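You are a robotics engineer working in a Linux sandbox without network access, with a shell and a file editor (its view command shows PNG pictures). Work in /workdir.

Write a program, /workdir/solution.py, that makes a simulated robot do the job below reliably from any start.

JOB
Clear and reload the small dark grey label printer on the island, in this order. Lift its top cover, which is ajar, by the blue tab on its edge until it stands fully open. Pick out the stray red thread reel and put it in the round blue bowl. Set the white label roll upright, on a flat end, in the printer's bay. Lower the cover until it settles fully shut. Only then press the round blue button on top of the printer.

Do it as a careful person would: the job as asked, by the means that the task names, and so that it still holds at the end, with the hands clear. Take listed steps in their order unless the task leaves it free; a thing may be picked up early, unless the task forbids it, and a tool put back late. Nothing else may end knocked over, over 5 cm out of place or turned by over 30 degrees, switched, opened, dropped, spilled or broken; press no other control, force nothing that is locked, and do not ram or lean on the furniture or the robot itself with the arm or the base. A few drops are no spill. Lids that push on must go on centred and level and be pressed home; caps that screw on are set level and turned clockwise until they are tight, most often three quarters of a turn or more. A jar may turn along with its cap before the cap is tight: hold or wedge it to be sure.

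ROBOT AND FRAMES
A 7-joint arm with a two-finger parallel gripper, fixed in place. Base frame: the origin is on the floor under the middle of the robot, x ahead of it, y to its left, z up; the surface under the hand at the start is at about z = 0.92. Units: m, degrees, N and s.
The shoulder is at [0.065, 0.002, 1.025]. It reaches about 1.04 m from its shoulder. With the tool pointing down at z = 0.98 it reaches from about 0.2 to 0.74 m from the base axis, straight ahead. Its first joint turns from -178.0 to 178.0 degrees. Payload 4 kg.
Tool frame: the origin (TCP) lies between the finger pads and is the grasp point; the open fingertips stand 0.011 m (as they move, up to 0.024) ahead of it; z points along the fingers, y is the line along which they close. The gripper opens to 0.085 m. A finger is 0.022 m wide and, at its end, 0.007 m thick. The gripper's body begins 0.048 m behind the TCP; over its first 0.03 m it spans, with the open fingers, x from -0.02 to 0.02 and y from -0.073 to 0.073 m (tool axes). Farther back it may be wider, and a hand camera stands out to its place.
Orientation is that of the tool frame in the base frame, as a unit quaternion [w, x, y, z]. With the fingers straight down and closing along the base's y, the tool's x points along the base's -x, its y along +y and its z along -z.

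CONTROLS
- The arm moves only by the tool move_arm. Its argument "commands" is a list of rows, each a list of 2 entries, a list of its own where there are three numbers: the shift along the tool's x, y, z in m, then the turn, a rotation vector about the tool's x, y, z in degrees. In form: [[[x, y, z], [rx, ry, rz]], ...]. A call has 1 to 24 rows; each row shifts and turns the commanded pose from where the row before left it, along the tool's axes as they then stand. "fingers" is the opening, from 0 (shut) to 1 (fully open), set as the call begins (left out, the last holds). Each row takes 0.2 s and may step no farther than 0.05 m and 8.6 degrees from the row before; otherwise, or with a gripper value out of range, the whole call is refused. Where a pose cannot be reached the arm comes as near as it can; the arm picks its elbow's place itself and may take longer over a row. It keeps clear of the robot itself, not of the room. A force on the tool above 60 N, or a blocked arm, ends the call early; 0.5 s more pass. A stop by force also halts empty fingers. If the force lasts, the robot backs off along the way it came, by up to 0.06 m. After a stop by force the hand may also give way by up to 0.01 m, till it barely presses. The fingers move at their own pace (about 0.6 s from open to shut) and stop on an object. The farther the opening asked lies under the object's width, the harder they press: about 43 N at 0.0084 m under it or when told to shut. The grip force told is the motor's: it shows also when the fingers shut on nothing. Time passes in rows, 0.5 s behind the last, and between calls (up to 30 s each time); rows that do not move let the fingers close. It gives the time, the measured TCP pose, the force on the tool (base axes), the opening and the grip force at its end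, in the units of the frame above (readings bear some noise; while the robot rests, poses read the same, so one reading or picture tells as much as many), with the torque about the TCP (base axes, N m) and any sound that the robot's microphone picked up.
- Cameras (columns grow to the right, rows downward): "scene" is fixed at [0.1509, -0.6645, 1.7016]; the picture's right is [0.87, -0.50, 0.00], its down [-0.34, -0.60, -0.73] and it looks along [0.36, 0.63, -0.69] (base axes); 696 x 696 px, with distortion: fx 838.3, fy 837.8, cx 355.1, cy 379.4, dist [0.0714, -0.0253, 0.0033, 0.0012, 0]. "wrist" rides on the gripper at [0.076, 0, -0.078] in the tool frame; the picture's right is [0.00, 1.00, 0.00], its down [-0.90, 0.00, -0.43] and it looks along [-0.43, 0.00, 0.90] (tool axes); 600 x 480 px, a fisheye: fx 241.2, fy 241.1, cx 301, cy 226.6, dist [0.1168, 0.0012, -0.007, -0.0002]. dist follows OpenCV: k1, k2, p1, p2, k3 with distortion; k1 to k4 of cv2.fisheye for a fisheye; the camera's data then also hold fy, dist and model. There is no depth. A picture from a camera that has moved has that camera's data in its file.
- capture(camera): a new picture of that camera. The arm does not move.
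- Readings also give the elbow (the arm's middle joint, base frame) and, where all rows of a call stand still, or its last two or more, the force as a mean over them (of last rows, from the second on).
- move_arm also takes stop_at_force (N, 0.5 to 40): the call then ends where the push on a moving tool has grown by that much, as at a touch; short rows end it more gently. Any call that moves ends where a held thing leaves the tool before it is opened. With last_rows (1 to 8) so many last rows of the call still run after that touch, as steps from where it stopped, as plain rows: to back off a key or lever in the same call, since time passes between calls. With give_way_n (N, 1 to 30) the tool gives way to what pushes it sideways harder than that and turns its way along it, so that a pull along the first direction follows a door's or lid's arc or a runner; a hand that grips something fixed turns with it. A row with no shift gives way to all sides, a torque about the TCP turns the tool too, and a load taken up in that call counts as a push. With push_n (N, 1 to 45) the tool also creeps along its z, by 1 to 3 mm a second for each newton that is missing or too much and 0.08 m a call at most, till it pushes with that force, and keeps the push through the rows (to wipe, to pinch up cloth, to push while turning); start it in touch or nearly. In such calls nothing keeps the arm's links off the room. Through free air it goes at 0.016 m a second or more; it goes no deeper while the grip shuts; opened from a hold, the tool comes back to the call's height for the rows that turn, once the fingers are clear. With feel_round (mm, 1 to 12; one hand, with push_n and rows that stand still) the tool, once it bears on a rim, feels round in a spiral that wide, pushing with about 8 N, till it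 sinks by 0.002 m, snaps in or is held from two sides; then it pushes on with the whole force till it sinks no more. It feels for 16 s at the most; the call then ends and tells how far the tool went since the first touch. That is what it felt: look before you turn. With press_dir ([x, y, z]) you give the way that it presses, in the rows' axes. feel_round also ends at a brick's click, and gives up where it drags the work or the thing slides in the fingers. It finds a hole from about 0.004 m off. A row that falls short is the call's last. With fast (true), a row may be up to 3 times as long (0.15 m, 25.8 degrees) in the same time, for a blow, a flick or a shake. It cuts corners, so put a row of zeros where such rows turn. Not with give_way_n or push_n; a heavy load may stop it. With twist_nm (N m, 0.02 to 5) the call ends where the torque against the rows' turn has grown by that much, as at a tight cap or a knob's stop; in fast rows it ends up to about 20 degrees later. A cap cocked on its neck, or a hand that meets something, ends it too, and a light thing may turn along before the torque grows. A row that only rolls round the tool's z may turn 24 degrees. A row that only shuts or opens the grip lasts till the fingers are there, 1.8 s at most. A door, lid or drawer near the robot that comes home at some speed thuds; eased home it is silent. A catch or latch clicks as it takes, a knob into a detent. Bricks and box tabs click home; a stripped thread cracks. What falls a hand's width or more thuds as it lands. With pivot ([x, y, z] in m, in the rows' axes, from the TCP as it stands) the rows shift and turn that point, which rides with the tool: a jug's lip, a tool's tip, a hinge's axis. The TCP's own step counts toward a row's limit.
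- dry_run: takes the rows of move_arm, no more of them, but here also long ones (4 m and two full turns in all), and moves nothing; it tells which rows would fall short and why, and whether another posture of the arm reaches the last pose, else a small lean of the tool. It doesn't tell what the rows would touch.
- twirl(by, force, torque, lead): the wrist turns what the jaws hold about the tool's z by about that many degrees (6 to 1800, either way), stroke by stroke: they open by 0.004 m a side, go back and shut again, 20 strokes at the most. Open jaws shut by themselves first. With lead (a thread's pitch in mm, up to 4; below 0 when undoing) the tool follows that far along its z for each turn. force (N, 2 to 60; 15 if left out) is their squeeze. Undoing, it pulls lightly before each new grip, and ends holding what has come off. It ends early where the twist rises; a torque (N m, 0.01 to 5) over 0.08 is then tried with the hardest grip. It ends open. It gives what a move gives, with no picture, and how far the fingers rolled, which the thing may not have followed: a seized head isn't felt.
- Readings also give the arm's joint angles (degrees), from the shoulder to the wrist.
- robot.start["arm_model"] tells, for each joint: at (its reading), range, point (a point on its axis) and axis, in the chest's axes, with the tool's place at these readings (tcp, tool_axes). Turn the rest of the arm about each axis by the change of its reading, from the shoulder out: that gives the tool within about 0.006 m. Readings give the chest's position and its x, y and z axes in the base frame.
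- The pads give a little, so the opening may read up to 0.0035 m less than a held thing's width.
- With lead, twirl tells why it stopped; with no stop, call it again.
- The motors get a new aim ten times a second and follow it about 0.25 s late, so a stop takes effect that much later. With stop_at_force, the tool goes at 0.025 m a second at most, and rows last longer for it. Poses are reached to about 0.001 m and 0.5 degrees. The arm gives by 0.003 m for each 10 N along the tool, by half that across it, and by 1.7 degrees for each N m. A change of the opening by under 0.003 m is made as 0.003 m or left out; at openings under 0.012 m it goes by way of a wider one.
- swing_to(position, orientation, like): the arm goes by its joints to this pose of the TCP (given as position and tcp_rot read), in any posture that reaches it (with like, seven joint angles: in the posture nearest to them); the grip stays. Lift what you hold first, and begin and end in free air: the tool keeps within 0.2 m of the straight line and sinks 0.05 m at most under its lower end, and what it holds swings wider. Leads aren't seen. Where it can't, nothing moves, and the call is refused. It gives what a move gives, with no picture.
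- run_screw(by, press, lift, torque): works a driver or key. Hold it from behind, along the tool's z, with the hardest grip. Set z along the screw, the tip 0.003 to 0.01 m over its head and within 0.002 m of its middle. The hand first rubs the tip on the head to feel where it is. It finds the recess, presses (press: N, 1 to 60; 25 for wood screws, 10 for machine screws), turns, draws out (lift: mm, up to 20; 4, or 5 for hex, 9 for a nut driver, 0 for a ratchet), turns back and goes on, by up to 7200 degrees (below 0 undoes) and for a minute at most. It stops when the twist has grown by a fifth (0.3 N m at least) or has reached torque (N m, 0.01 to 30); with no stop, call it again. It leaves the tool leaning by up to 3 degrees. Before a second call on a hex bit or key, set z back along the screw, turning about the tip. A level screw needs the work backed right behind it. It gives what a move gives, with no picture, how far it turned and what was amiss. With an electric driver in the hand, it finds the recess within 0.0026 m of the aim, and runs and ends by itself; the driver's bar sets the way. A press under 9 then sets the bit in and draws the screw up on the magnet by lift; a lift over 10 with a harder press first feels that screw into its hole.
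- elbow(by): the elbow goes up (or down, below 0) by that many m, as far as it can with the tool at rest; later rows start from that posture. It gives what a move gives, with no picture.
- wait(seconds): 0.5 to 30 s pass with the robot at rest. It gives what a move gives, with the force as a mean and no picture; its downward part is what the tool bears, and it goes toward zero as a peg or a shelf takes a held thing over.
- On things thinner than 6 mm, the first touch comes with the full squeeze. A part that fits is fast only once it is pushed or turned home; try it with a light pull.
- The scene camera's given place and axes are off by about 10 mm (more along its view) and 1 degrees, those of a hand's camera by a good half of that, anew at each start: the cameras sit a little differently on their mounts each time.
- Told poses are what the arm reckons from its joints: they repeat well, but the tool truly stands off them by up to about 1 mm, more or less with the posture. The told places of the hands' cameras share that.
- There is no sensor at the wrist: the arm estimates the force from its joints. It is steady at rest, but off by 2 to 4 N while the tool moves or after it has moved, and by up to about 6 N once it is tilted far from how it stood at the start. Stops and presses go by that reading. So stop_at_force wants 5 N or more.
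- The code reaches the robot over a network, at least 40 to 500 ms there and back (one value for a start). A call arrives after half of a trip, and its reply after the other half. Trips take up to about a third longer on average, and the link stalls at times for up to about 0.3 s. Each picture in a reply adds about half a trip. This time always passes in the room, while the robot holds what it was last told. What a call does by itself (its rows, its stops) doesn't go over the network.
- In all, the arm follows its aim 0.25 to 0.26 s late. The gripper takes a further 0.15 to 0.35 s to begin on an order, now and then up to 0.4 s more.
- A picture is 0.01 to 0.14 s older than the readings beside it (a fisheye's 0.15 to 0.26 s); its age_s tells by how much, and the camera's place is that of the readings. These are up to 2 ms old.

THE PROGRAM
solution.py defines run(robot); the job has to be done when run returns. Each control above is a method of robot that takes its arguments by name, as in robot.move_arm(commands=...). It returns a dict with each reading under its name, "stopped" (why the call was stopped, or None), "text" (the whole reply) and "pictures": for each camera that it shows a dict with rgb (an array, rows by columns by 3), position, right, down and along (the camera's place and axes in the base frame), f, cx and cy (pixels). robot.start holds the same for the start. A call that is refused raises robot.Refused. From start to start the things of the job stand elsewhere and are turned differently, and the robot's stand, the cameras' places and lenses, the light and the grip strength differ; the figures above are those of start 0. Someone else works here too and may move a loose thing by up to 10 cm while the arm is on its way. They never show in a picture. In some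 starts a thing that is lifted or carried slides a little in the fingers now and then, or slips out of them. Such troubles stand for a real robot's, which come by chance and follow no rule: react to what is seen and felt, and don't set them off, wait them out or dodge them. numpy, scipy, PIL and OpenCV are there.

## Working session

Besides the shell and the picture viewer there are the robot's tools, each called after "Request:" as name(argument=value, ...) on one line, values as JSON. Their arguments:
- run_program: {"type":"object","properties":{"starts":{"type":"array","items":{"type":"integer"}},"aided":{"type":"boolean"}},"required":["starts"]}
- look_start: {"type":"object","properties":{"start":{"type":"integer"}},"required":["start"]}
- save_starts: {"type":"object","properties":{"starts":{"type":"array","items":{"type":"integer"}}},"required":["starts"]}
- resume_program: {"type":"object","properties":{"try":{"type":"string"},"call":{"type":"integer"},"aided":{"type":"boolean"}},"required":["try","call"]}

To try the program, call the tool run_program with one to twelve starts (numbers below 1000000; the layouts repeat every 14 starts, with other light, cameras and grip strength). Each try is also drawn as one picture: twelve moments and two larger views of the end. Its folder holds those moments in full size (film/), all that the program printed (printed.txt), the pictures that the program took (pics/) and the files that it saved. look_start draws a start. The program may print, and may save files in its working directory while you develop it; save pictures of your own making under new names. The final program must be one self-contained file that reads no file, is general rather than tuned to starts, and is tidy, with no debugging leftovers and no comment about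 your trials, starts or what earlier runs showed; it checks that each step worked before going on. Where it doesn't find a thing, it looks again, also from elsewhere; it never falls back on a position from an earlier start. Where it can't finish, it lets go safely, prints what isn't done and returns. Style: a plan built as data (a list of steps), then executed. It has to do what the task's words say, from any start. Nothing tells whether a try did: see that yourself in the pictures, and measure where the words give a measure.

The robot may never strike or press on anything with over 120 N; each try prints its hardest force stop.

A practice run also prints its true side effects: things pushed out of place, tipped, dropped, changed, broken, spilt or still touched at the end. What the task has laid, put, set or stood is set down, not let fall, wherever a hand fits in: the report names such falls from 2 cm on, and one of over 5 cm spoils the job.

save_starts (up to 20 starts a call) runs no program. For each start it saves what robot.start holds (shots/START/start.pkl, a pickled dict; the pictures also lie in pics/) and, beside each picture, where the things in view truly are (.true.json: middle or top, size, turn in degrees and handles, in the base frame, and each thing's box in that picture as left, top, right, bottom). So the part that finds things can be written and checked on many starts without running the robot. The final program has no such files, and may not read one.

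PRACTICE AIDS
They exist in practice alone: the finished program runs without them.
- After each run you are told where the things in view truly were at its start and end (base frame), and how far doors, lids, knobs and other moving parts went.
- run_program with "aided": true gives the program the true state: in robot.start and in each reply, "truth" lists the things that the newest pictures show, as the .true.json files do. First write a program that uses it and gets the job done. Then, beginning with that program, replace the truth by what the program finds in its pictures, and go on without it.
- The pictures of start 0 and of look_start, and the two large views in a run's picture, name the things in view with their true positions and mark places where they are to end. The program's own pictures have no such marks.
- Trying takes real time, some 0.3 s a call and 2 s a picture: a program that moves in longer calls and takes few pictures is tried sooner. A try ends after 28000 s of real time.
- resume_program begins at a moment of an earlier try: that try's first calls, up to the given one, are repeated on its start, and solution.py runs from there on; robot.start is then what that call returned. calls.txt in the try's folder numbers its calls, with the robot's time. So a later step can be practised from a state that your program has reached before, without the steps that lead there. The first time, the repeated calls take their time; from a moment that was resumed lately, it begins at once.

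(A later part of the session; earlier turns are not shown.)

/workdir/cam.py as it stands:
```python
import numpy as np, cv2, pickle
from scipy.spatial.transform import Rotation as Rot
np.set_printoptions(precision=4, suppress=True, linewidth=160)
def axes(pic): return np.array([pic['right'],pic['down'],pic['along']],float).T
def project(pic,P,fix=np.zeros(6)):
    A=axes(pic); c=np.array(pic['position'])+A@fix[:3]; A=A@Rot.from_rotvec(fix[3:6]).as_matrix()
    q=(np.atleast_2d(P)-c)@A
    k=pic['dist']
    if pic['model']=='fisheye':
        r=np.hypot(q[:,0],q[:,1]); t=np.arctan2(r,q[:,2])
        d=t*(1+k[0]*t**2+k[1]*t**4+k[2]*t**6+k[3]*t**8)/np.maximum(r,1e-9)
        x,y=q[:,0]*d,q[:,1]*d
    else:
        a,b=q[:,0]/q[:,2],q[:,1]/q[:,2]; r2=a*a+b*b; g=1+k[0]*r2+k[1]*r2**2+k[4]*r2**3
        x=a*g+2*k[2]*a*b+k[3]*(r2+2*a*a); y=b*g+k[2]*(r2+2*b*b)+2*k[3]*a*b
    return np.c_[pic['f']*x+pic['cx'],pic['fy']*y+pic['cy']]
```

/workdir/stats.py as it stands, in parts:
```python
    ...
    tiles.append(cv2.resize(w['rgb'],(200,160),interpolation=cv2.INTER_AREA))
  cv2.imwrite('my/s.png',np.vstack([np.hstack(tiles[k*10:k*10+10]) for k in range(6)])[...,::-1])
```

Request:
run_program(starts=[0,8,19,18], aided=true)

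```text
start 0: the program ran to its end; ended at 64 s after 51 calls; force stops 0; side effects: none; picture: runs/006_start0/film.png
truly, at the start (base frame, m): printer lid middle [0.562, 0.09, 1.001], turned to 25.0 degrees (shut 0.0, open 110.0); red thread reel middle [0.557, 0.09, 0.952], turned 0.0 degrees; dessert coupe middle [0.55, -0.37, 0.948], turned 0.0 degrees; label roll middle [0.212, -0.228, 0.94], turned -171.0 degrees; print button middle [0.494, 0.06, 0.984], slid to -0.0 (shut 0.0, open 0.003); ejector knob middle [0.55, -0.056, 0.978], turned to 0.0 degrees (shut 0.0, open 360.0); label printer middle [0.49, 0.09, 0.95], turned -90.0 degrees; ice maker module middle [0.55, -0.17, 0.945], turned 90.0 degrees; right module screw middle [0.58, -0.222, 0.977], turned to -0.0 degrees (shut 0.0, open 1080.0); module cover middle [0.554, -0.255, 0.972], turned to -0.0 degrees (shut 0.0, open 120.0); left module screw middle [0.58, -0.288, 0.977], turned to -0.0 degrees (shut 0.0, open 1080.0); label printer cord middle [0.661, 0.185, 0.928]; battery charger middle [0.55, 0.32, 0.94], turned -90.0 degrees; steel polish cap middle [0.77, -0.15, 1.142], turned -90.0 degrees; new water filter middle [0.77, 0.02, 1.005], turned 0.0 degrees; new water filter middle [0.77, -0.05, 1.005], turned 0.0 degrees
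truly, at the end (base frame, m): printer lid middle [0.615, 0.09, 1.022], turned to 109.8 degrees (shut 0.0, open 110.0); red thread reel middle [0.549, -0.37, 0.946], turned -53.0 degrees; dessert coupe middle [0.55, -0.37, 0.948], turned 0.0 degrees; label roll middle [0.212, -0.228, 0.94], turned -177.0 degrees; print button middle [0.494, 0.06, 0.984], slid to -0.0 (shut 0.0, open 0.003); flare nut bin middle [0.34, -0.53, 0.937], turned 0.0 degrees; module cover middle [0.554, -0.255, 0.972], turned to -0.0 degrees (shut 0.0, open 120.0); ice maker module middle [0.55, -0.17, 0.945], turned 90.0 degrees; wire nut middle [0.463, -0.481, 0.937], turned -12.0 degrees; right module screw middle [0.58, -0.222, 0.977], turned to -0.0 degrees (shut 0.0, open 1080.0); left module screw middle [0.58, -0.288, 0.977], turned to -0.0 degrees (shut 0.0, open 1080.0); ejector knob middle [0.55, -0.056, 0.978], turned to 0.0 degrees (shut 0.0, open 360.0); wire nut middle [0.459, -0.506, 0.937], turned -3.0 degrees; wire nut middle [0.484, -0.481, 0.937], turned 5.0 degrees; wire nut middle [0.485, -0.504, 0.937], turned 13.0 degrees; wire nut middle [0.511, -0.481, 0.937], turned 10.0 degrees
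truly, parts that move: printer lid turns from 0 (shut) to 110 (open) degrees: 25 at the start, 25 to 110 on the way, 109.8 at the end; print button slides from 0 (shut) to 3 (open) mm: -0 at the start, -0 to -0 on the way, -0 at the end; ejector knob turns from 0 (shut) to 360 (open) degrees: 0 at the start, 0 to 0 on the way, 0 at the end; right module screw turns from 0 (shut) to 1080 (open) degrees: -0 at the start, -0 to -0 on the way, -0 at the end; module cover turns from 0 (shut) to 120 (open) degrees: -0 at the start, -0 to -0 on the way, -0 at the end; left module screw turns from 0 (shut) to 1080 (open) degrees: -0 at the start, -0 to -0 on the way, -0 at the end
] reel_down run>job>look
     {'r lid': 109.8, ' reel': ([0.55, -0.37, 0.947], 0), 'coupe': ([0.55, -0.37, 0.948], 0), ' roll': ([0.212, -0.228, 0.94], 0)}
#37 move_ 3 {'fingers': 0.494} t 50.8 [0.5469, -0.3654, 0.971] F [-0.1, -1.9, 2.9] gap 0.0425 0.1 q [-34, 36, 3, 72, 2, 61, 162] mean force: [-0.2, -1.78, 3.1]
#38 move_ 3 {} t 52.0 [0.5469, -0.3651, 1.0706] F [1.1, -2.2, 0.5] gap 0.0425 0.2 q [-34, 33, 2, 57, 2, 78, 163] 
#39 move_ 3 {'fingers': 0.824} t 53.8 [0.5469, -0.365, 1.0707] F [1.4, -1.8, 1.0] gap 0.0706 0.1 q [-34, 33, 2, 57, 2, 78, 163] mean force: [1.33, -1.88, 1.17]
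#40 capture[18] reel_done run>job>look
     {'r lid': 109.8, ' reel': ([0.549, -0.37, 0.946], 0), 'coupe': ([0.55, -0.37, 0.948], 0), ' roll': ([0.212, -0.228, 0.94], 0)}
#41 move_ 11 {} t 56.9 [0.2118, -0.2269, 1.0702] F [1.9, -3.6, 0.7] gap 0.0706 0.0 q [-47, -5, 8, 107, 1, 78, 163] 
#42 capture[19] roll run>job>look
     {'r lid': 109.8, ' reel': ([0.549, -0.37, 0.946], 0), 'coupe': ([0.55, -0.37, 0.948], 0), ' roll': ([0.212, -0.228, 0.94], 0)}
#43 move_ 2 {} t 58.1 [0.2124, -0.2271, 0.9973] F [1.7, -1.6, 1.7] gap 0.0706 0.0 q [-47, -1, 9, 118, 0, 64, 164] 
#44 capture[20] roll_low run>job>look
     {'r lid': 109.8, ' reel': ([0.549, -0.37, 0.946], 0), 'coupe': ([0.55, -0.37, 0.948], 0), ' roll': ([0.212, -0.228, 0.94], 0)}
#45 move_ 8 {'stop_at_force': 8} t 60.4 [0.2124, -0.2274, 0.9622] F [0.7, -1.5, 1.7] gap 0.0706 0.0 q [-47, 1, 10, 122, 0, 56, 164] 
#46 capture[21] roll_at run>job>look
     {'r lid': 109.8, ' reel': ([0.549, -0.37, 0.946], 0), 'coupe': ([0.55, -0.37, 0.948], 0), ' roll': ([0.212, -0.228, 0.94], 0)}
#47 move_ 3 {'fingers': 0.0} t 62.2 [0.2124, -0.2273, 0.9622] F [1.0, -1.6, 1.9] gap 0.0433 42.8 q [-47, 1, 10, 122, 0, 56, 164] mean force: [0.87, -1.51, 1.86]
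#48 capture[22] roll_grip run>job>look
     {'r lid': 109.8, ' reel': ([0.549, -0.37, 0.946], 0), 'coupe': ([0.55, -0.37, 0.948], 0), ' roll': ([0.212, -0.228, 0.94], 0)}
#49 move_ 6 {} t 63.8 [0.2126, -0.2275, 1.039] F [0.7, -2.5, -1.8] gap 0.0047 2.7 q [-46, -4, 10, 112, 1, 72, 163] stopped in row 5: the held thing left the tool; the commanded pose is now the measured one
#50 capture[23] lost run>job>look
     {'r lid': 109.8, ' reel': ([0.549, -0.37, 0.946], 0), 'coupe': ([0.55, -0.37, 0.948], 0), ' roll': ([0.212, -0.228, 0.94], 0)}
#51 capture[24] lost run>job>look
     {'r lid': 109.8, ' reel': ([0.549, -0.37, 0.946], 0), 'coupe': ([0.55, -0.37, 0.948], 0), ' roll': ([0.212, -0.228, 0.94], 0)}

start 8: the program ran to its end; ended at 133 s after 77 calls; force stops 0; side effects: none; picture: runs/006_start8/film.png
truly, at the start (base frame, m): printer lid middle [0.612, 0.04, 1.001], turned to 25.0 degrees (shut 0.0, open 110.0); red thread reel middle [0.607, 0.04, 0.952], turned 0.0 degrees; dessert coupe middle [0.6, -0.42, 0.948], turned 0.0 degrees; label roll middle [0.494, -0.305, 0.94], turned -163.0 degrees; printer roll bay top [0.607, 0.04, 0.932], turned -90.0 degrees; print button middle [0.544, 0.01, 0.984], slid to -0.0 (shut 0.0, open 0.003); module cover middle [0.604, -0.305, 0.972], turned to -0.0 degrees (shut 0.0, open 120.0); spare flare nut middle [0.329, -0.535, 0.932], turned -14.0 degrees; spare flare nut middle [0.361, -0.535, 0.932], turned 1.0 degrees; spare flare nut middle [0.392, -0.535, 0.932], turned -10.0 degrees; ejector knob middle [0.6, -0.106, 0.978], turned to 0.0 degrees (shut 0.0, open 360.0); ice maker module middle [0.6, -0.22, 0.945], turned 90.0 degrees; right module screw middle [0.63, -0.272, 0.977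], turned to -0.0 degrees (shut 0.0, open 1080.0); spare flare nut middle [0.331, -0.565, 0.932], turned 12.0 degrees; left module screw middle [0.63, -0.338, 0.977], turned to -0.0 degrees (shut 0.0, open 1080.0); spare flare nut middle [0.361, -0.566, 0.932], turned -8.0 degrees
truly, at the end (base frame, m): printer lid middle [0.608, 0.04, 0.983], turned to -0.0 degrees (shut 0.0, open 110.0); red thread reel middle [0.601, -0.419, 0.946], turned -34.0 degrees; dessert coupe middle [0.6, -0.42, 0.948], turned 0.0 degrees; print button middle [0.544, 0.01, 0.984], slid to -0.0 (shut 0.0, open 0.003); label printer middle [0.54, 0.04, 0.95], turned -90.0 degrees; ejector knob middle [0.6, -0.106, 0.978], turned to 0.0 degrees (shut 0.0, open 360.0); label printer cord middle [0.711, 0.135, 0.928]; new water filter middle [0.82, 0.04, 1.005], turned 0.0 degrees; new water filter middle [0.82, -0.03, 1.005], turned 0.0 degrees; label printer plug middle [0.778, 0.17, 0.99], turned -90.0 degrees; ice maker module middle [0.6, -0.22, 0.945], turned 90.0 degrees; battery charger middle [0.6, 0.27, 0.94], turned -90.0 degrees; new water filter middle [0.82, -0.1, 1.005], turned 0.0 degrees; right module screw middle [0.63, -0.272, 0.977], turned to -0.0 degrees (shut 0.0, open 1080.0); module cover middle [0.604, -0.305, 0.972], turned to -0.0 degrees (shut 0.0, open 120.0); steel polish cap middle [0.82, -0.2, 1.142], turned -90.0 degrees
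truly, parts that move: printer lid turns from 0 (shut) to 110 (open) degrees: 25 at the start, -0 to 110 on the way, -0 at the end; print button slides from 0 (shut) to 3 (open) mm: -0 at the start, -0 to 2.4 on the way, -0 at the end; module cover turns from 0 (shut) to 120 (open) degrees: -0 at the start, -0 to -0 on the way, -0 at the end; ejector knob turns from 0 (shut) to 360 (open) degrees: 0 at the start, 0 to 0 on the way, 0 at the end; right module screw turns from 0 (shut) to 1080 (open) degrees: -0 at the start, -0 to -0 on the way, -0 at the end; left module screw turns from 0 (shut) to 1080 (open) degrees: -0 at the start, -0 to -0 on the way, -0 at the end
0.7, 0.7, -0.2] gap 0.016 0.0 q [2, 44, -7, 30, 5, 100, 85] 
#63 capture[27] pre_shut run>job>look
     {'r lid': 108.3, ' reel': ([0.601, -0.419, 0.946], 0), 'coupe': ([0.6, -0.42, 0.948], 0), ' roll': ([0.608, 0.04, 0.952], 0)}
#64 move_ 6 {'stop_at_force': 8} t 109.1 [0.6763, 0.0402, 1.0791] F [0.9, 1.6, -0.9] gap 0.016 0.0 q [1, 41, -8, 42, 5, 92, 84] 
#65 capture[28] in2 run>job>look
     {'r lid': 108.3, ' reel': ([0.601, -0.419, 0.946], 0), 'coupe': ([0.6, -0.42, 0.948], 0), ' roll': ([0.608, 0.04, 0.952], 0)}
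#66 move_ 22 {'stop_at_force': 25} t 116.2 [0.5516, 0.0404, 1.0209] F [2.4, 2.0, -1.8] gap 0.016 0.1 q [0, 7, -8, 115, 13, 24, 72] 
#67 capture[29] lowered run>job>look
     {'r lid': 12.4, ' reel': ([0.601, -0.419, 0.946], 0), 'coupe': ([0.6, -0.42, 0.948], 0), ' roll': ([0.608, 0.04, 0.952], 0)}
#68 move_ 5 {} t 118.2 [0.5286, 0.0401, 1.0568] F [1.6, 0.7, -0.4] gap 0.016 0.1 q [-1, 2, -9, 114, 9, 30, 76] 
#69 capture[30] ajar run>job>look
     {'r lid': 12.4, ' reel': ([0.601, -0.419, 0.946], 0), 'coupe': ([0.6, -0.42, 0.948], 0), ' roll': ([0.608, 0.04, 0.952], 0)}
#70 move_ 13 {'fingers': 0} t 121.7 [0.5688, 0.0409, 1.0475] F [-0.1, 0.3, -0.6] gap 0.0 33.0 q [-7, 30, -19, 68, 9, 83, 166] 
#71 move_ 16 {'stop_at_force': 10} t 125.5 [0.5685, 0.0401, 1.0126] F [0.3, 0.8, -0.2] gap 0.0 30.9 q [-7, 30, -20, 74, 10, 77, 165] heard: click | stopped in row 16: the force on the tool changed by as much as was asked; the commanded pose now lies on the row's line, as far along as the tool got
#72 move_ 2 {} t 126.6 [0.5692, 0.0404, 1.0478] F [0.4, 0.8, -0.8] gap 0.0 33.0 q [-7, 30, -20, 68, 9, 84, 165] 
#73 capture[31] shut run>job>look
     {'r lid': -0.0, ' reel': ([0.601, -0.419, 0.946], 0), 'coupe': ([0.6, -0.42, 0.948], 0), ' roll': ([0.608, 0.04, 0.952], 0)}
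#74 move_ 2 {} t 127.9 [0.5448, 0.0102, 1.0235] F [-0.4, 1.4, -1.0] gap 0.0 33.0 q [-12, 27, -20, 78, 9, 77, 168] 
#75 move_ 15 {'stop_at_force': 12} t 131.1 [0.545, 0.0106, 1.0082] F [0.1, 0.4, 2.3] gap 0.0 30.7 q [-12, 27, -20, 80, 9, 75, 168] heard: click | stopped in row 12: the force on the tool changed by as much as was asked; the commanded pose now lies on the row's line, as far along as the tool got
#76 move_ 3 {'fingers': 1} t 132.8 [0.5435, 0.01, 1.1019] F [0.4, 1.6, -2.1] gap 0.0848 0.1 q [-11, 25, -21, 66, 8, 90, 170] 
#77 capture[32] end run>job>look
     {'r lid': -0.0, ' reel': ([0.601, -0.419, 0.946], 0), 'coupe': ([0.6, -0.42, 0.948], 0), ' roll': ([0.608, 0.04, 0.952], 0)}

start 19: the program ran to its end; ended at 135 s after 77 calls; force stops 0; side effects: none; picture: runs/006_start19/film.png
truly, at the start (base frame, m): printer lid middle [0.612, 0.14, 1.001], turned to 25.0 degrees (shut 0.0, open 110.0); red thread reel middle [0.607, 0.14, 0.952], turned 0.0 degrees; dessert coupe middle [0.6, -0.32, 0.948], turned 0.0 degrees; label roll middle [0.481, -0.348, 0.94], turned 176.0 degrees; print button middle [0.544, 0.11, 0.984], slid to -0.0 (shut 0.0, open 0.003); label printer middle [0.54, 0.14, 0.95], turned -90.0 degrees; ejector knob middle [0.6, -0.006, 0.978], turned to 0.0 degrees (shut 0.0, open 360.0); ice maker module middle [0.6, -0.12, 0.945], turned 90.0 degrees; right module screw middle [0.63, -0.172, 0.977], turned to -0.0 degrees (shut 0.0, open 1080.0); module cover middle [0.604, -0.205, 0.972], turned to -0.0 degrees (shut 0.0, open 120.0); battery charger middle [0.6, 0.37, 0.94], turned -90.0 degrees; left module screw middle [0.63, -0.238, 0.977], turned to -0.0 degrees (shut 0.0, open 1080.0)
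truly, at the end (base frame, m): printer lid middle [0.608, 0.14, 0.983], turned to -0.0 degrees (shut 0.0, open 110.0); red thread reel middle [0.6, -0.318, 0.946], turned -45.0 degrees; dessert coupe middle [0.6, -0.32, 0.948], turned 0.0 degrees; print button middle [0.544, 0.11, 0.984], slid to -0.0 (shut 0.0, open 0.003); label printer middle [0.54, 0.14, 0.95], turned -90.0 degrees; ejector knob middle [0.6, -0.006, 0.978], turned to 0.0 degrees (shut 0.0, open 360.0); label printer cord middle [0.711, 0.235, 0.928]; new water filter middle [0.82, 0.14, 1.005], turned 0.0 degrees; new water filter middle [0.82, 0.07, 1.005], turned 0.0 degrees; label printer plug middle [0.778, 0.27, 0.99], turned -90.0 degrees; ice maker module middle [0.6, -0.12, 0.945], turned 90.0 degrees; battery charger middle [0.6, 0.37, 0.94], turned -90.0 degrees; new water filter middle [0.82, 0.0, 1.005], turned 0.0 degrees; right module screw middle [0.63, -0.172, 0.977], turned to -0.0 degrees (shut 0.0, open 1080.0); module cover middle [0.604, -0.205, 0.972], turned to -0.0 degrees (shut 0.0, open 120.0); steel polish cap middle [0.82, -0.1, 1.142], turned -90.0 degrees
truly, parts that move: printer lid turns from 0 (shut) to 110 (open) degrees: 25 at the start, -0 to 110 on the way, -0 at the end; print button slides from 0 (shut) to 3 (open) mm: -0 at the start, -0 to 2.2 on the way, -0 at the end; ejector knob turns from 0 (shut) to 360 (open) degrees: 0 at the start, 0 to 0 on the way, 0 at the end; right module screw turns from 0 (shut) to 1080 (open) degrees: -0 at the start, -0 to -0 on the way, -0 at the end; module cover turns from 0 (shut) to 120 (open) degrees: -0 at the start, -0 to -0 on the way, -0 at the end; left module screw turns from 0 (shut) to 1080 (open) degrees: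 -0 at the start, -0 to -0 on the way, -0 at the end
1, 0.3] gap 0.0161 0.0 q [10, 44, -10, 31, 9, 97, 75] 
#63 capture[27] pre_shut run>job>look
     {'r lid': 108.1, ' reel': ([0.6, -0.318, 0.946], 0), 'coupe': ([0.6, -0.32, 0.948], 0), ' roll': ([0.608, 0.14, 0.952], 0)}
#64 move_ 6 {'stop_at_force': 8} t 108.6 [0.6754, 0.1399, 1.0794] F [0.3, -0.5, -0.3] gap 0.0161 0.0 q [10, 44, -10, 36, 9, 95, 74] 
#65 capture[28] in2 run>job>look
     {'r lid': 108.6, ' reel': ([0.6, -0.318, 0.946], 0), 'coupe': ([0.6, -0.32, 0.948], 0), ' roll': ([0.608, 0.14, 0.952], 0)}
#66 move_ 22 {'stop_at_force': 25} t 116.2 [0.5513, 0.1398, 1.0215] F [-2.1, -4.0, 1.0] gap 0.0161 0.0 q [21, 10, -4, 111, 30, 30, 43] 
#67 capture[29] lowered run>job>look
     {'r lid': 10.8, ' reel': ([0.6, -0.318, 0.946], 0), 'coupe': ([0.6, -0.32, 0.948], 0), ' roll': ([0.607, 0.14, 0.952], 0)}
#68 move_ 5 {} t 118.4 [0.5283, 0.1398, 1.0579] F [-1.2, -2.7, -1.1] gap 0.0161 0.0 q [20, 5, -6, 110, 26, 36, 46] 
#69 capture[30] ajar run>job>look
     {'r lid': 10.8, ' reel': ([0.6, -0.318, 0.946], 0), 'coupe': ([0.6, -0.32, 0.948], 0), ' roll': ([0.607, 0.14, 0.952], 0)}
#70 move_ 14 {'fingers': 0} t 122.5 [0.5689, 0.1394, 1.0471] F [0.6, -0.6, -0.1] gap 0.0 24.6 q [1, 33, -26, 64, 14, 86, 155] 
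#71 move_ 16 {'stop_at_force': 10} t 126.2 [0.5688, 0.1395, 1.0148] F [-1.1, 0.1, 2.3] gap 0.0 22.5 q [1, 34, -26, 69, 14, 80, 154] heard: click | stopped in row 14: the force on the tool changed by as much as was asked; the commanded pose now lies on the row's line, as far along as the tool got
#72 move_ 2 {} t 127.4 [0.5686, 0.1398, 1.0487] F [-2.0, -0.5, -0.7] gap 0.0 24.9 q [1, 33, -27, 64, 14, 86, 155] 
#73 capture[31] shut run>job>look
     {'r lid': -0.0, ' reel': ([0.6, -0.318, 0.946], 0), 'coupe': ([0.6, -0.32, 0.948], 0), ' roll': ([0.607, 0.14, 0.952], 0)}
#74 move_ 2 {} t 129.0 [0.5443, 0.1106, 1.0229] F [-1.6, 0.9, -0.1] gap 0.0 25.0 q [-4, 29, -27, 75, 13, 79, 157] 
#75 move_ 15 {'stop_at_force': 12} t 132.1 [0.5445, 0.1103, 1.0106] F [-0.1, -0.1, 2.6] gap 0.0 22.1 q [-4, 30, -27, 77, 14, 77, 156] heard: click | stopped in row 12: the force on the tool changed by as much as was asked; the commanded pose now lies on the row's line, as far along as the tool got
#76 move_ 3 {'fingers': 1} t 134.0 [0.5432, 0.1102, 1.1018] F [0.2, 0.0, -0.2] gap 0.0853 0.1 q [-2, 28, -28, 62, 13, 92, 158] 
#77 capture[32] end run>job>look
     {'r lid': -0.0, ' reel': ([0.6, -0.318, 0.946], 0), 'coupe': ([0.6, -0.32, 0.948], 0), ' roll': ([0.607, 0.14, 0.952], 0)}

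start 18: the program ran to its end; ended at 115 s after 76 calls; force stops 0; side effects: none; picture: runs/006_start18/film.png
truly, at the start (base frame, m): printer lid middle [0.612, 0.04, 1.001], turned to 25.0 degrees (shut 0.0, open 110.0); red thread reel middle [0.607, 0.04, 0.952], turned 0.0 degrees; dessert coupe middle [0.449, -0.296, 0.948], turned 90.0 degrees; label roll middle [0.376, -0.438, 0.94], turned 86.0 degrees; print button middle [0.544, 0.01, 0.984], slid to -0.0 (shut 0.0, open 0.003); battery charger middle [0.6, 0.27, 0.94], turned -90.0 degrees; spare battery middle [0.515, 0.4, 0.941], turned 0.0 degrees; label printer middle [0.54, 0.04, 0.95], turned -90.0 degrees; label printer cord middle [0.711, 0.135, 0.928]; battery charger cord middle [0.727, 0.279, 0.93]; battery charger plug middle [0.778, 0.275, 0.99], turned -90.0 degrees; label printer plug middle [0.778, 0.17, 0.99], turned -90.0 degrees; ejector knob middle [0.6, -0.106, 0.978], turned to 0.0 degrees (shut 0.0, open 360.0)
truly, at the end (base frame, m): printer lid middle [0.608, 0.04, 0.983], turned to -0.0 degrees (shut 0.0, open 110.0); red thread reel middle [0.449, -0.295, 0.946], turned -49.0 degrees; dessert coupe middle [0.449, -0.296, 0.948], turned 90.0 degrees; print button middle [0.544, 0.01, 0.984], slid to -0.0 (shut 0.0, open 0.003); label printer middle [0.54, 0.04, 0.95], turned -90.0 degrees; ejector knob middle [0.6, -0.106, 0.978], turned to 0.0 degrees (shut 0.0, open 360.0); label printer cord middle [0.711, 0.135, 0.928]; new water filter middle [0.82, 0.04, 1.005], turned 0.0 degrees; new water filter middle [0.82, -0.03, 1.005], turned 0.0 degrees; label printer plug middle [0.778, 0.17, 0.99], turned -90.0 degrees; ice maker module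 middle [0.6, -0.22, 0.945], turned 90.0 degrees; battery charger middle [0.6, 0.27, 0.94], turned -90.0 degrees; new water filter middle [0.82, -0.1, 1.005], turned 0.0 degrees; right module screw middle [0.63, -0.272, 0.977], turned to -0.0 degrees (shut 0.0, open 1080.0); module cover middle [0.604, -0.305, 0.972], turned to -0.0 degrees (shut 0.0, open 120.0); steel polish cap middle [0.82, -0.2, 1.142], turned -90.0 degrees
truly, parts that move: printer lid turns from 0 (shut) to 110 (open) degrees: 25 at the start, -0 to 110 on the way, -0 at the end; print button slides from 0 (shut) to 3 (open) mm: -0 at the start, -0 to 1.8 on the way, -0 at the end; ejector knob turns from 0 (shut) to 360 (open) degrees: 0 at the start, 0 to 0 on the way, 0 at the end; right module screw turns from 0 (shut) to 1080 (open) degrees: -0 at the start, -0 to -0 on the way, -0 at the end; module cover turns from 0 (shut) to 120 (open) degrees: -0 at the start, -0 to -0 on the way, -0 at the end; left module screw turns from 0 (shut) to 1080 (open) degrees: -0 at the start, -0 to -0 on the way, -0 at the end
, -8, 30, 6, 100, 85] 
#62 capture[27] pre_shut run>job>look
     {'r lid': 109.4, ' reel': ([0.449, -0.295, 0.946], 0), 'coupe': ([0.449, -0.296, 0.948], 0), ' roll': ([0.606, 0.039, 0.952], 0)}
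#63 move_ 6 {'stop_at_force': 8} t 90.1 [0.6753, 0.0393, 1.0803] F [-0.5, -0.7, -1.6] gap 0.0157 0.1 q [1, 41, -8, 42, 6, 92, 84] 
#64 capture[28] in2 run>job>look
     {'r lid': 109.4, ' reel': ([0.449, -0.295, 0.946], 0), 'coupe': ([0.449, -0.296, 0.948], 0), ' roll': ([0.606, 0.039, 0.952], 0)}
#65 move_ 22 {'stop_at_force': 25} t 97.4 [0.5515, 0.0396, 1.0219] F [-1.0, 0.5, -1.0] gap 0.0157 0.1 q [-1, 7, -8, 115, 13, 24, 72] 
#66 capture[29] lowered run>job>look
     {'r lid': 13.1, ' reel': ([0.449, -0.295, 0.946], 0), 'coupe': ([0.449, -0.296, 0.948], 0), ' roll': ([0.606, 0.039, 0.952], 0)}
#67 move_ 5 {} t 99.5 [0.5279, 0.0399, 1.0571] F [-0.5, 0.6, -1.4] gap 0.0157 0.0 q [-2, 2, -9, 114, 9, 30, 76] 
#68 capture[30] ajar run>job>look
     {'r lid': 13.1, ' reel': ([0.449, -0.295, 0.946], 0), 'coupe': ([0.449, -0.296, 0.948], 0), ' roll': ([0.606, 0.039, 0.952], 0)}
#69 move_ 13 {'fingers': 0} t 103.1 [0.5684, 0.0393, 1.0481] F [-2.0, -0.6, -1.8] gap 0.0 29.6 q [-7, 29, -20, 69, 10, 83, 166] 
#70 move_ 16 {'stop_at_force': 10} t 106.7 [0.5683, 0.0395, 1.0126] F [-0.7, 0.1, 1.1] gap 0.0 26.6 q [-8, 30, -20, 74, 10, 77, 165] heard: click | stopped in row 15: the force on the tool changed by as much as was asked; the commanded pose now lies on the row's line, as far along as the tool got
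#71 move_ 2 {} t 107.8 [0.569, 0.0409, 1.0485] F [-0.9, -1.1, -1.1] gap 0.0 29.8 q [-7, 30, -20, 68, 10, 83, 165] 
#72 capture[31] shut run>job>look
     {'r lid': -0.0, ' reel': ([0.449, -0.295, 0.946], 0), 'coupe': ([0.449, -0.296, 0.948], 0), ' roll': ([0.606, 0.039, 0.952], 0)}
#73 move_ 2 {} t 109.3 [0.5445, 0.0105, 1.023] F [-0.2, -0.3, -0.2] gap 0.0 29.9 q [-12, 27, -21, 78, 9, 77, 168] 
#74 move_ 15 {'stop_at_force': 12} t 112.8 [0.5449, 0.0105, 1.0087] F [0.1, -0.7, 0.5] gap 0.0 27.6 q [-12, 27, -21, 80, 10, 75, 168] heard: click | stopped in row 13: the force on the tool changed by as much as was asked; the commanded pose now lies on the row's line, as far along as the tool got
#75 move_ 3 {'fingers': 1} t 114.7 [0.5433, 0.0094, 1.1011] F [-0.9, 0.4, 0.4] gap 0.0853 0.1 q [-11, 25, -22, 66, 9, 91, 169] 
#76 capture[32] end run>job>look
     {'r lid': -0.0, ' reel': ([0.449, -0.295, 0.946], 0), 'coupe': ([0.449, -0.296, 0.948], 0), ' roll': ([0.606, 0.039, 0.952], 0)}
```

```bash
cd /workdir; grep -A1 capture runs/006_start19/printed.txt | grep -v '^--' | paste - - | awk '{print $3,$7}' | tr '\n' ' '; echo; grep -vE "capture|r lid" runs/006_start8/printed.txt | sed -n '1,30p' | cut -c1-190
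cat > dev.py <<'E'
import pickle, cv2, numpy as np, glob
np.set_printoptions(precision=4, suppress=True, linewidth=200)
def load(run):
    S=pickle.load(open(f'{run}/shots.pkl','rb'))
    for s in S:
        s['rgb']=cv2.imdecode(s['rgb'],1)
        t=s.get('truth')
        if t is not None: s['T']={x['name']:x for x in (t['things'] if isinstance(t,dict) else t)}
    return S
def tiles(ims,cols,out='my/s.png',labels=None):
    ims=[np.ascontiguousarray(i if i.ndim==3 else np.dstack([i]*3)) for i in ims]
    h=max(i.shape[0] for i in ims); w=max(i.shape[1] for i in ims)
    W=np.zeros((h*((len(ims)+cols-1)//cols),w*cols,3),np.uint8)
    for k,i in enumerate(ims):
        if labels: i=i.copy(); cv2.putText(i,str(labels[k]),(3,14),0,0.45,(255,0,255),1,cv2.LINE_AA)
        W[k//cols*h:k//cols*h+i.shape[0],k%cols*w:k%cols*w+i.shape[1]]=i
    cv2.imwrite(out,W[...,::-1])
E
python3 - <<'E'
from dev import *
want=['survey','p2','p3','p4','open','survey2','bowl','reel','bowl_held','bowl_low','reel_done','roll','roll_low','roll_up','bay_held','roll_done']
S=[s for s in load('runs/006_start19') if s['tag'] in want]
tiles([s['rgb'][20:400,60:540] for s in S],4,labels=[s['tag'] for s in S])
E
```

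```text
survey 25.0, p1 25.0, p2 25.0, p3 25.0, p4 25.0, in 25.0, opened 110.0, open 108.1, survey2 108.1, bowl 108.1, bay 108.1, reel 108.1, reel_at 108.1, reel_grip 108.1, reel_up 108.1, bowl_held 108.1, bowl_low 108.1, reel_down 108.1, reel_done 108.1, roll 108.1, roll_low 108.1, roll_at 108.1, roll_grip 108.1, roll_up 108.1, bay_held 108.1, roll_down 108.1, roll_done 108.1, pre_shut 108.1, in2 108.6, lowered 10.8, ajar 10.8, shut -0.0, end -0.0, 
#1 swing 0 {} t 15.6 [0.4196, 0.0703, 1.2002] F [-0.3, 0.5, -1.0] gap 0.0852 0.1 q [-7, 9, -22, 69, 4, 102, 162] 
#3 move_ 6 {} t 17.7 [0.5754, 0.0399, 1.0721] F [-0.6, 1.5, -0.3] gap 0.0852 0.1 q [-5, 30, -17, 63, 8, 88, 166] 
#5 move_ 8 {} t 20.3 [0.6004, 0.0702, 1.0723] F [-0.3, 1.0, -1.4] gap 0.0852 0.0 q [4, 34, -8, 55, 4, 91, 120] 
#7 move_ 8 {} t 22.8 [0.5647, 0.0097, 1.0727] F [0.1, 0.7, -0.3] gap 0.0852 0.1 q [5, 27, 7, 66, -3, 87, 71] 
#9 move_ 6 {'fingers': 0.188} t 25.0 [0.5427, 0.0404, 1.0671] F [2.2, 0.9, -1.2] gap 0.0163 0.1 q [9, 2, 2, 111, 7, 32, 78] 
#11 move_ 8 {'stop_at_force': 8} t 27.5 [0.5653, 0.0406, 1.0346] F [0.1, 1.0, -0.1] gap 0.0163 0.0 q [9, 8, 2, 112, 8, 26, 78] 
#13 move_ 22 {'stop_at_force': 25} t 34.2 [0.6843, 0.0398, 1.084] F [-0.8, 0.4, 0.1] gap 0.0163 0.3 q [4, 42, 1, 38, -1, 94, 87] 
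#15 move_ 4 {} t 35.9 [0.6898, 0.0397, 1.1122] F [0.9, 0.9, 0.3] gap 0.0163 0.0 q [4, 45, 2, 27, -1, 102, 87] 
#17 move_ 12 {'fingers': 1} t 39.3 [0.4192, -0.2497, 1.1796] F [0.5, 0.5, -1.6] gap 0.0852 0.0 q [-37, 18, -3, 60, 1, 102, 165] 
#19 move_ 8 {} t 41.8 [0.6002, -0.4201, 1.0998] F [0.7, 0.9, 0.0] gap 0.0852 0.1 q [-38, 46, 0, 30, -1, 90, 166] 
#21 move_ 14 {'fingers': 0.588} t 45.6 [0.6007, 0.0405, 1.0998] F [-0.3, 0.8, 0.0] gap 0.0503 0.1 q [-2, 34, -13, 50, 7, 96, 168] 
#23 move_ 3 {} t 47.3 [0.6024, 0.0401, 1.015] F [0.4, 1.0, 0.7] gap 0.0503 0.1 q [-8, 27, -21, 81, 12, 63, 163] 
#25 move_ 9 {'stop_at_force': 8} t 50.0 [0.6028, 0.0397, 0.9751] F [1.0, 1.3, -0.8] gap 0.0503 0.2 q [-8, 29, -20, 85, 14, 56, 162] 
#27 move_ 3 {'fingers': 0.0} t 52.0 [0.6028, 0.0397, 0.976] F [0.9, 1.1, -0.6] gap 0.0281 40.5 q [-8, 29, -20, 85, 14, 56, 162] mean force: [1.0, 1.08, -0.78]
#29 move_ 5 {} t 53.9 [0.6021, 0.0394, 1.0703] F [1.7, -0.1, -1.6] gap 0.0281 40.2 q [-9, 25, -22, 73, 12, 72, 164] 
#31 move_ 14 {} t 57.6 [0.6002, -0.4208, 1.0597] F [0.6, 2.4, -1.1] gap 0.0275 40.7 q [-38, 48, -6, 32, 8, 89, 163] 
#33 move_ 2 {} t 59.1 [0.5972, -0.4173, 1.0225] F [-0.4, 1.7, -1.2] gap 0.0275 40.8 q [-38, 46, -6, 42, 8, 80, 162] 
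#35 move_ 11 {'stop_at_force': 6} t 62.3 [0.5979, -0.4166, 0.97] F [0.0, 0.5, -0.8] gap 0.0275 41.0 q [-39, 47, -6, 51, 8, 71, 161] 
#37 move_ 3 {'fingers': 0.494} t 64.2 [0.5978, -0.4166, 0.9706] F [0.5, 0.6, -0.5] gap 0.042 0.1 q [-39, 47, -6, 51, 8, 71, 160] mean force: [0.44, 0.54, -0.62]
#38 move_ 3 {} t 65.5 [0.5976, -0.4158, 1.0702] F [0.9, 0.9, -1.6] gap 0.042 0.1 q [-38, 47, -6, 32, 8, 90, 162] 
#39 move_ 3 {'fingers': 0.824} t 67.2 [0.5976, -0.4169, 1.0704] F [0.0, 1.0, -0.8] gap 0.07 0.0 q [-38, 47, -6, 31, 8, 90, 162] mean force: [0.02, 0.97, -0.79]
#41 move_ 19 {} t 72.0 [0.4948, -0.3052, 1.0706] F [0.5, 1.9, -0.3] gap 0.07 0.1 q [-27, 31, 17, 60, -9, 90, 42] 
#43 move_ 2 {} t 73.3 [0.4948, -0.3062, 0.9972] F [-0.3, 0.5, -0.1] gap 0.07 0.1 q [-26, 33, 16, 71, -9, 77, 42] 
#45 move_ 8 {'stop_at_force': 8} t 75.8 [0.4948, -0.3062, 0.9623] F [0.4, -0.6, -0.6] gap 0.07 0.1 q [-26, 34, 16, 76, -9, 72, 43] 
#47 move_ 3 {'fingers': 0.0} t 78.3 [0.4948, -0.3062, 0.9623] F [0.3, -0.6, -0.7] gap 0.0428 40.8 q [-26, 34, 16, 76, -9, 72, 43] mean force: [0.36, -0.61, -0.59]
#49 move_ 6 {} t 80.4 [0.4936, -0.3056, 1.0706] F [0.6, 1.5, -2.0] gap 0.0428 40.5 q [-27, 31, 16, 61, -8, 89, 41] 
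#51 move_ 24 {} t 86.2 [0.5215, -0.0979, 1.0706] F [-0.1, 0.3, -1.1] gap 0.0423 40.1 q [-17, 23, -8, 74, 3, 84, 115] 
#52 move_ 16 {} t 90.1 [0.5397, 0.0395, 1.0703] F [0.5, 1.1, -1.1] gap 0.0423 39.9 q [-11, 26, -26, 71, 11, 85, 164] 
#53 move_ 2 {} t 91.9 [0.6071, 0.0392, 1.0512] F [-0.6, 0.1, -1.6] gap 0.0423 40.6 q [-8, 36, -24, 58, 14, 89, 163] 
#55 move_ 16 {'stop_at_force': 6} t 96.2 [0.6069, 0.0389, 0.9803] F [-0.2, 0.9, 0.9] gap 0.0423 40.9 q [-8, 38, -23, 68, 14, 77, 163] stopped in row 16: the force on the tool changed by as m
```

View /workdir/my/s.png

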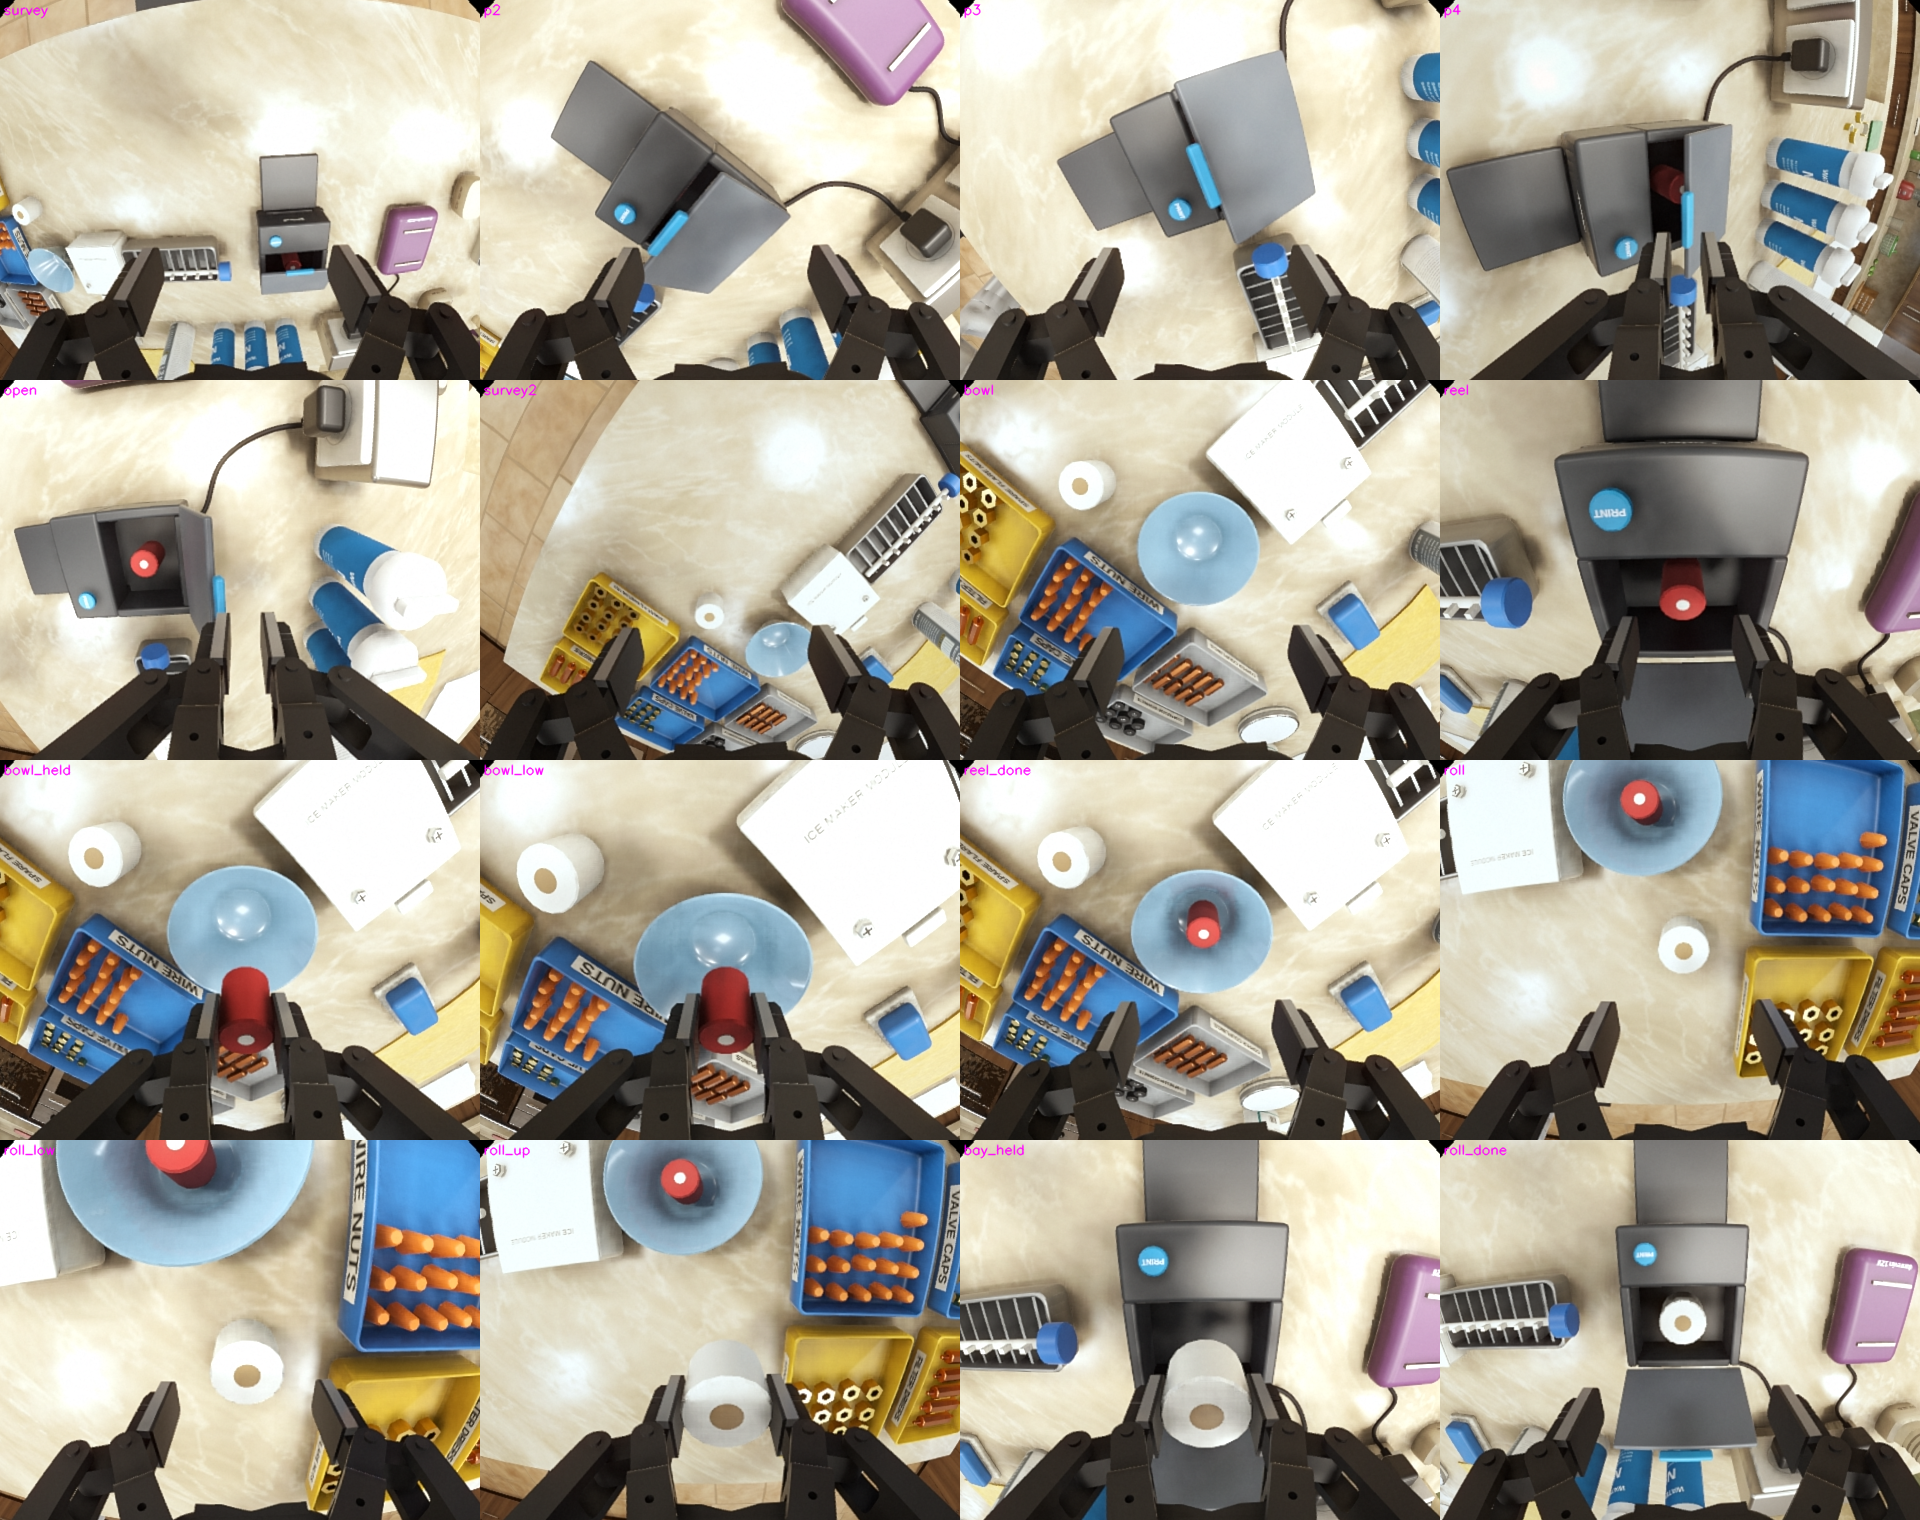

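```bash
cd /workdir; python3 - <<'E'
from dev import *
from cam import project
def hsv_at(s,P,r=1):
    u=np.round(project(s,np.array(P))[0]).astype(int)
    c=np.median(s['rgb'][u[1]-r:u[1]+r+1,u[0]-r:u[0]+r+1].reshape(-1,3),0).astype(np.uint8)
    return cv2.cvtColor(c[None,None],cv2.COLOR_RGB2HSV)[0,0]
ims=[]
for run in sorted(glob.glob('runs/006_*')):
    S={s['tag']:s for s in load(run) if s['cam']=='wrist'}
    row=[]
    for tag,box in [('survey',(280,200,440,340)),('p4',(220,160,380,300)),('bowl',(215,115,375,255)),('roll',(220,150,380,290)),('bay',(220,130,380,270))]:
        im=S[tag]['rgb'][box[1]:box[3],box[0]:box[2]]
        hsv=cv2.cvtColor(im,cv2.COLOR_RGB2HSV).astype(int)
        ims.append(cv2.resize(im,None,fx=2.4,fy=2.4,interpolation=cv2.INTER_NEAREST))
    s=S['p3']; T=s['T']; b=np.array(T['print button']['centre']); 
    h=cv2.cvtColor(s['rgb'],cv2.COLOR_RGB2HSV)
    m=(h[...,0]>88)&(h[...,0]<120)&(h[...,1]>90)&(h[...,2]>70)
    n,lab,st,cen=cv2.connectedComponentsWithStats(m.astype(np.uint8))
    print(run,[(cen[k].round().astype(int).tolist(),np.median(h[lab==k],0).astype(int).tolist()) for k in range(1,n) if st[k,4]>150])
    s=S['bowl']; c=np.array(s['T']['dessert coupe']['centre']); 
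    print('  bowl',[hsv_at(s,c+[0.04*np.cos(a),0.04*np.sin(a),0.028]).tolist() for a in np.arange(0,6.2,1.57)])
    s=S['roll']; c=np.array(S['roll']['T']['label roll']['centre'])
    print('  roll',[hsv_at(s,c+[0,d,0.02]).tolist() for d in (0,0.015,-0.015,0.04,-0.04)])
    s=S['bay']; c=np.array(s['T']['red thread reel']['centre'])
    print('  reel',[hsv_at(s,c+d).tolist() for d in ([0,0,0.02],[0,0.009,0.02],[-0.014,0,0],[-0.014,0,-0.012])])
tiles(ims,5)
E
```

```text
runs/006_start0 [([550, 109], [102, 204, 125]), ([556, 178], [103, 201, 111]), ([304, 202], [99, 167, 198]), ([551, 237], [103, 198, 100]), ([282, 232], [100, 154, 185]), ([367, 281], [107, 173, 130]), ([517, 338], [105, 154, 160])]
  bowl [[101, 83, 200], [100, 94, 188], [100, 81, 204], [101, 76, 202]]
  roll [[21, 92, 180], [90, 12, 246], [87, 12, 243], [24, 42, 194], [25, 38, 193]]
  reel [[2, 141, 188], [2, 130, 189], [2, 196, 26], [0, 11, 23]]
runs/006_start18 [([550, 110], [102, 192, 106]), ([557, 186], [103, 190, 97]), ([289, 212], [99, 159, 171]), ([552, 248], [103, 187, 91]), ([268, 242], [100, 138, 170]), ([359, 292], [107, 163, 120]), ([509, 347], [106, 135, 140]), ([361, 430], [107, 138, 113])]
  bowl [[101, 67, 159], [102, 65, 164], [101, 65, 165], [101, 69, 147]]
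  roll [[23, 5, 206], [16, 41, 170], [18, 108, 165], [17, 71, 169], [17, 77, 149]]
  reel [[1, 170, 168], [10, 33, 69], [8, 54, 19], [8, 54, 19]]
runs/006_start19 [([548, 98], [102, 184, 166]), ([562, 171], [102, 185, 154]), ([303, 195], [99, 158, 227]), ([557, 231], [103, 182, 140]), ([279, 229], [100, 147, 212]), ([370, 281], [107, 158, 172]), ([529, 332], [105, 133, 180])]
  bowl [[101, 67, 217], [101, 78, 203], [100, 69, 224], [101, 67, 203]]
  roll [[20, 92, 202], [90, 8, 255], [93, 10, 255], [23, 38, 221], [20, 44, 185]]
  reel [[20, 3, 255], [2, 158, 226], [1, 155, 69], [2, 191, 36]]
runs/006_start8 [([552, 100], [102, 195, 118]), ([565, 174], [103, 195, 109]), ([304, 197], [99, 167, 199]), ([563, 237], [103, 191, 98]), ([278, 232], [100, 154, 195]), ([371, 285], [107, 168, 139]), ([523, 338], [106, 147, 123])]
  bowl [[100, 77, 175], [102, 92, 164], [100, 77, 183], [100, 64, 172]]
  roll [[20, 104, 167], [83, 9, 230], [79, 9, 227], [21, 49, 188], [21, 55, 167]]
  reel [[40, 3, 242], [1, 168, 191], [1, 167, 52], [3, 202, 24]]
```

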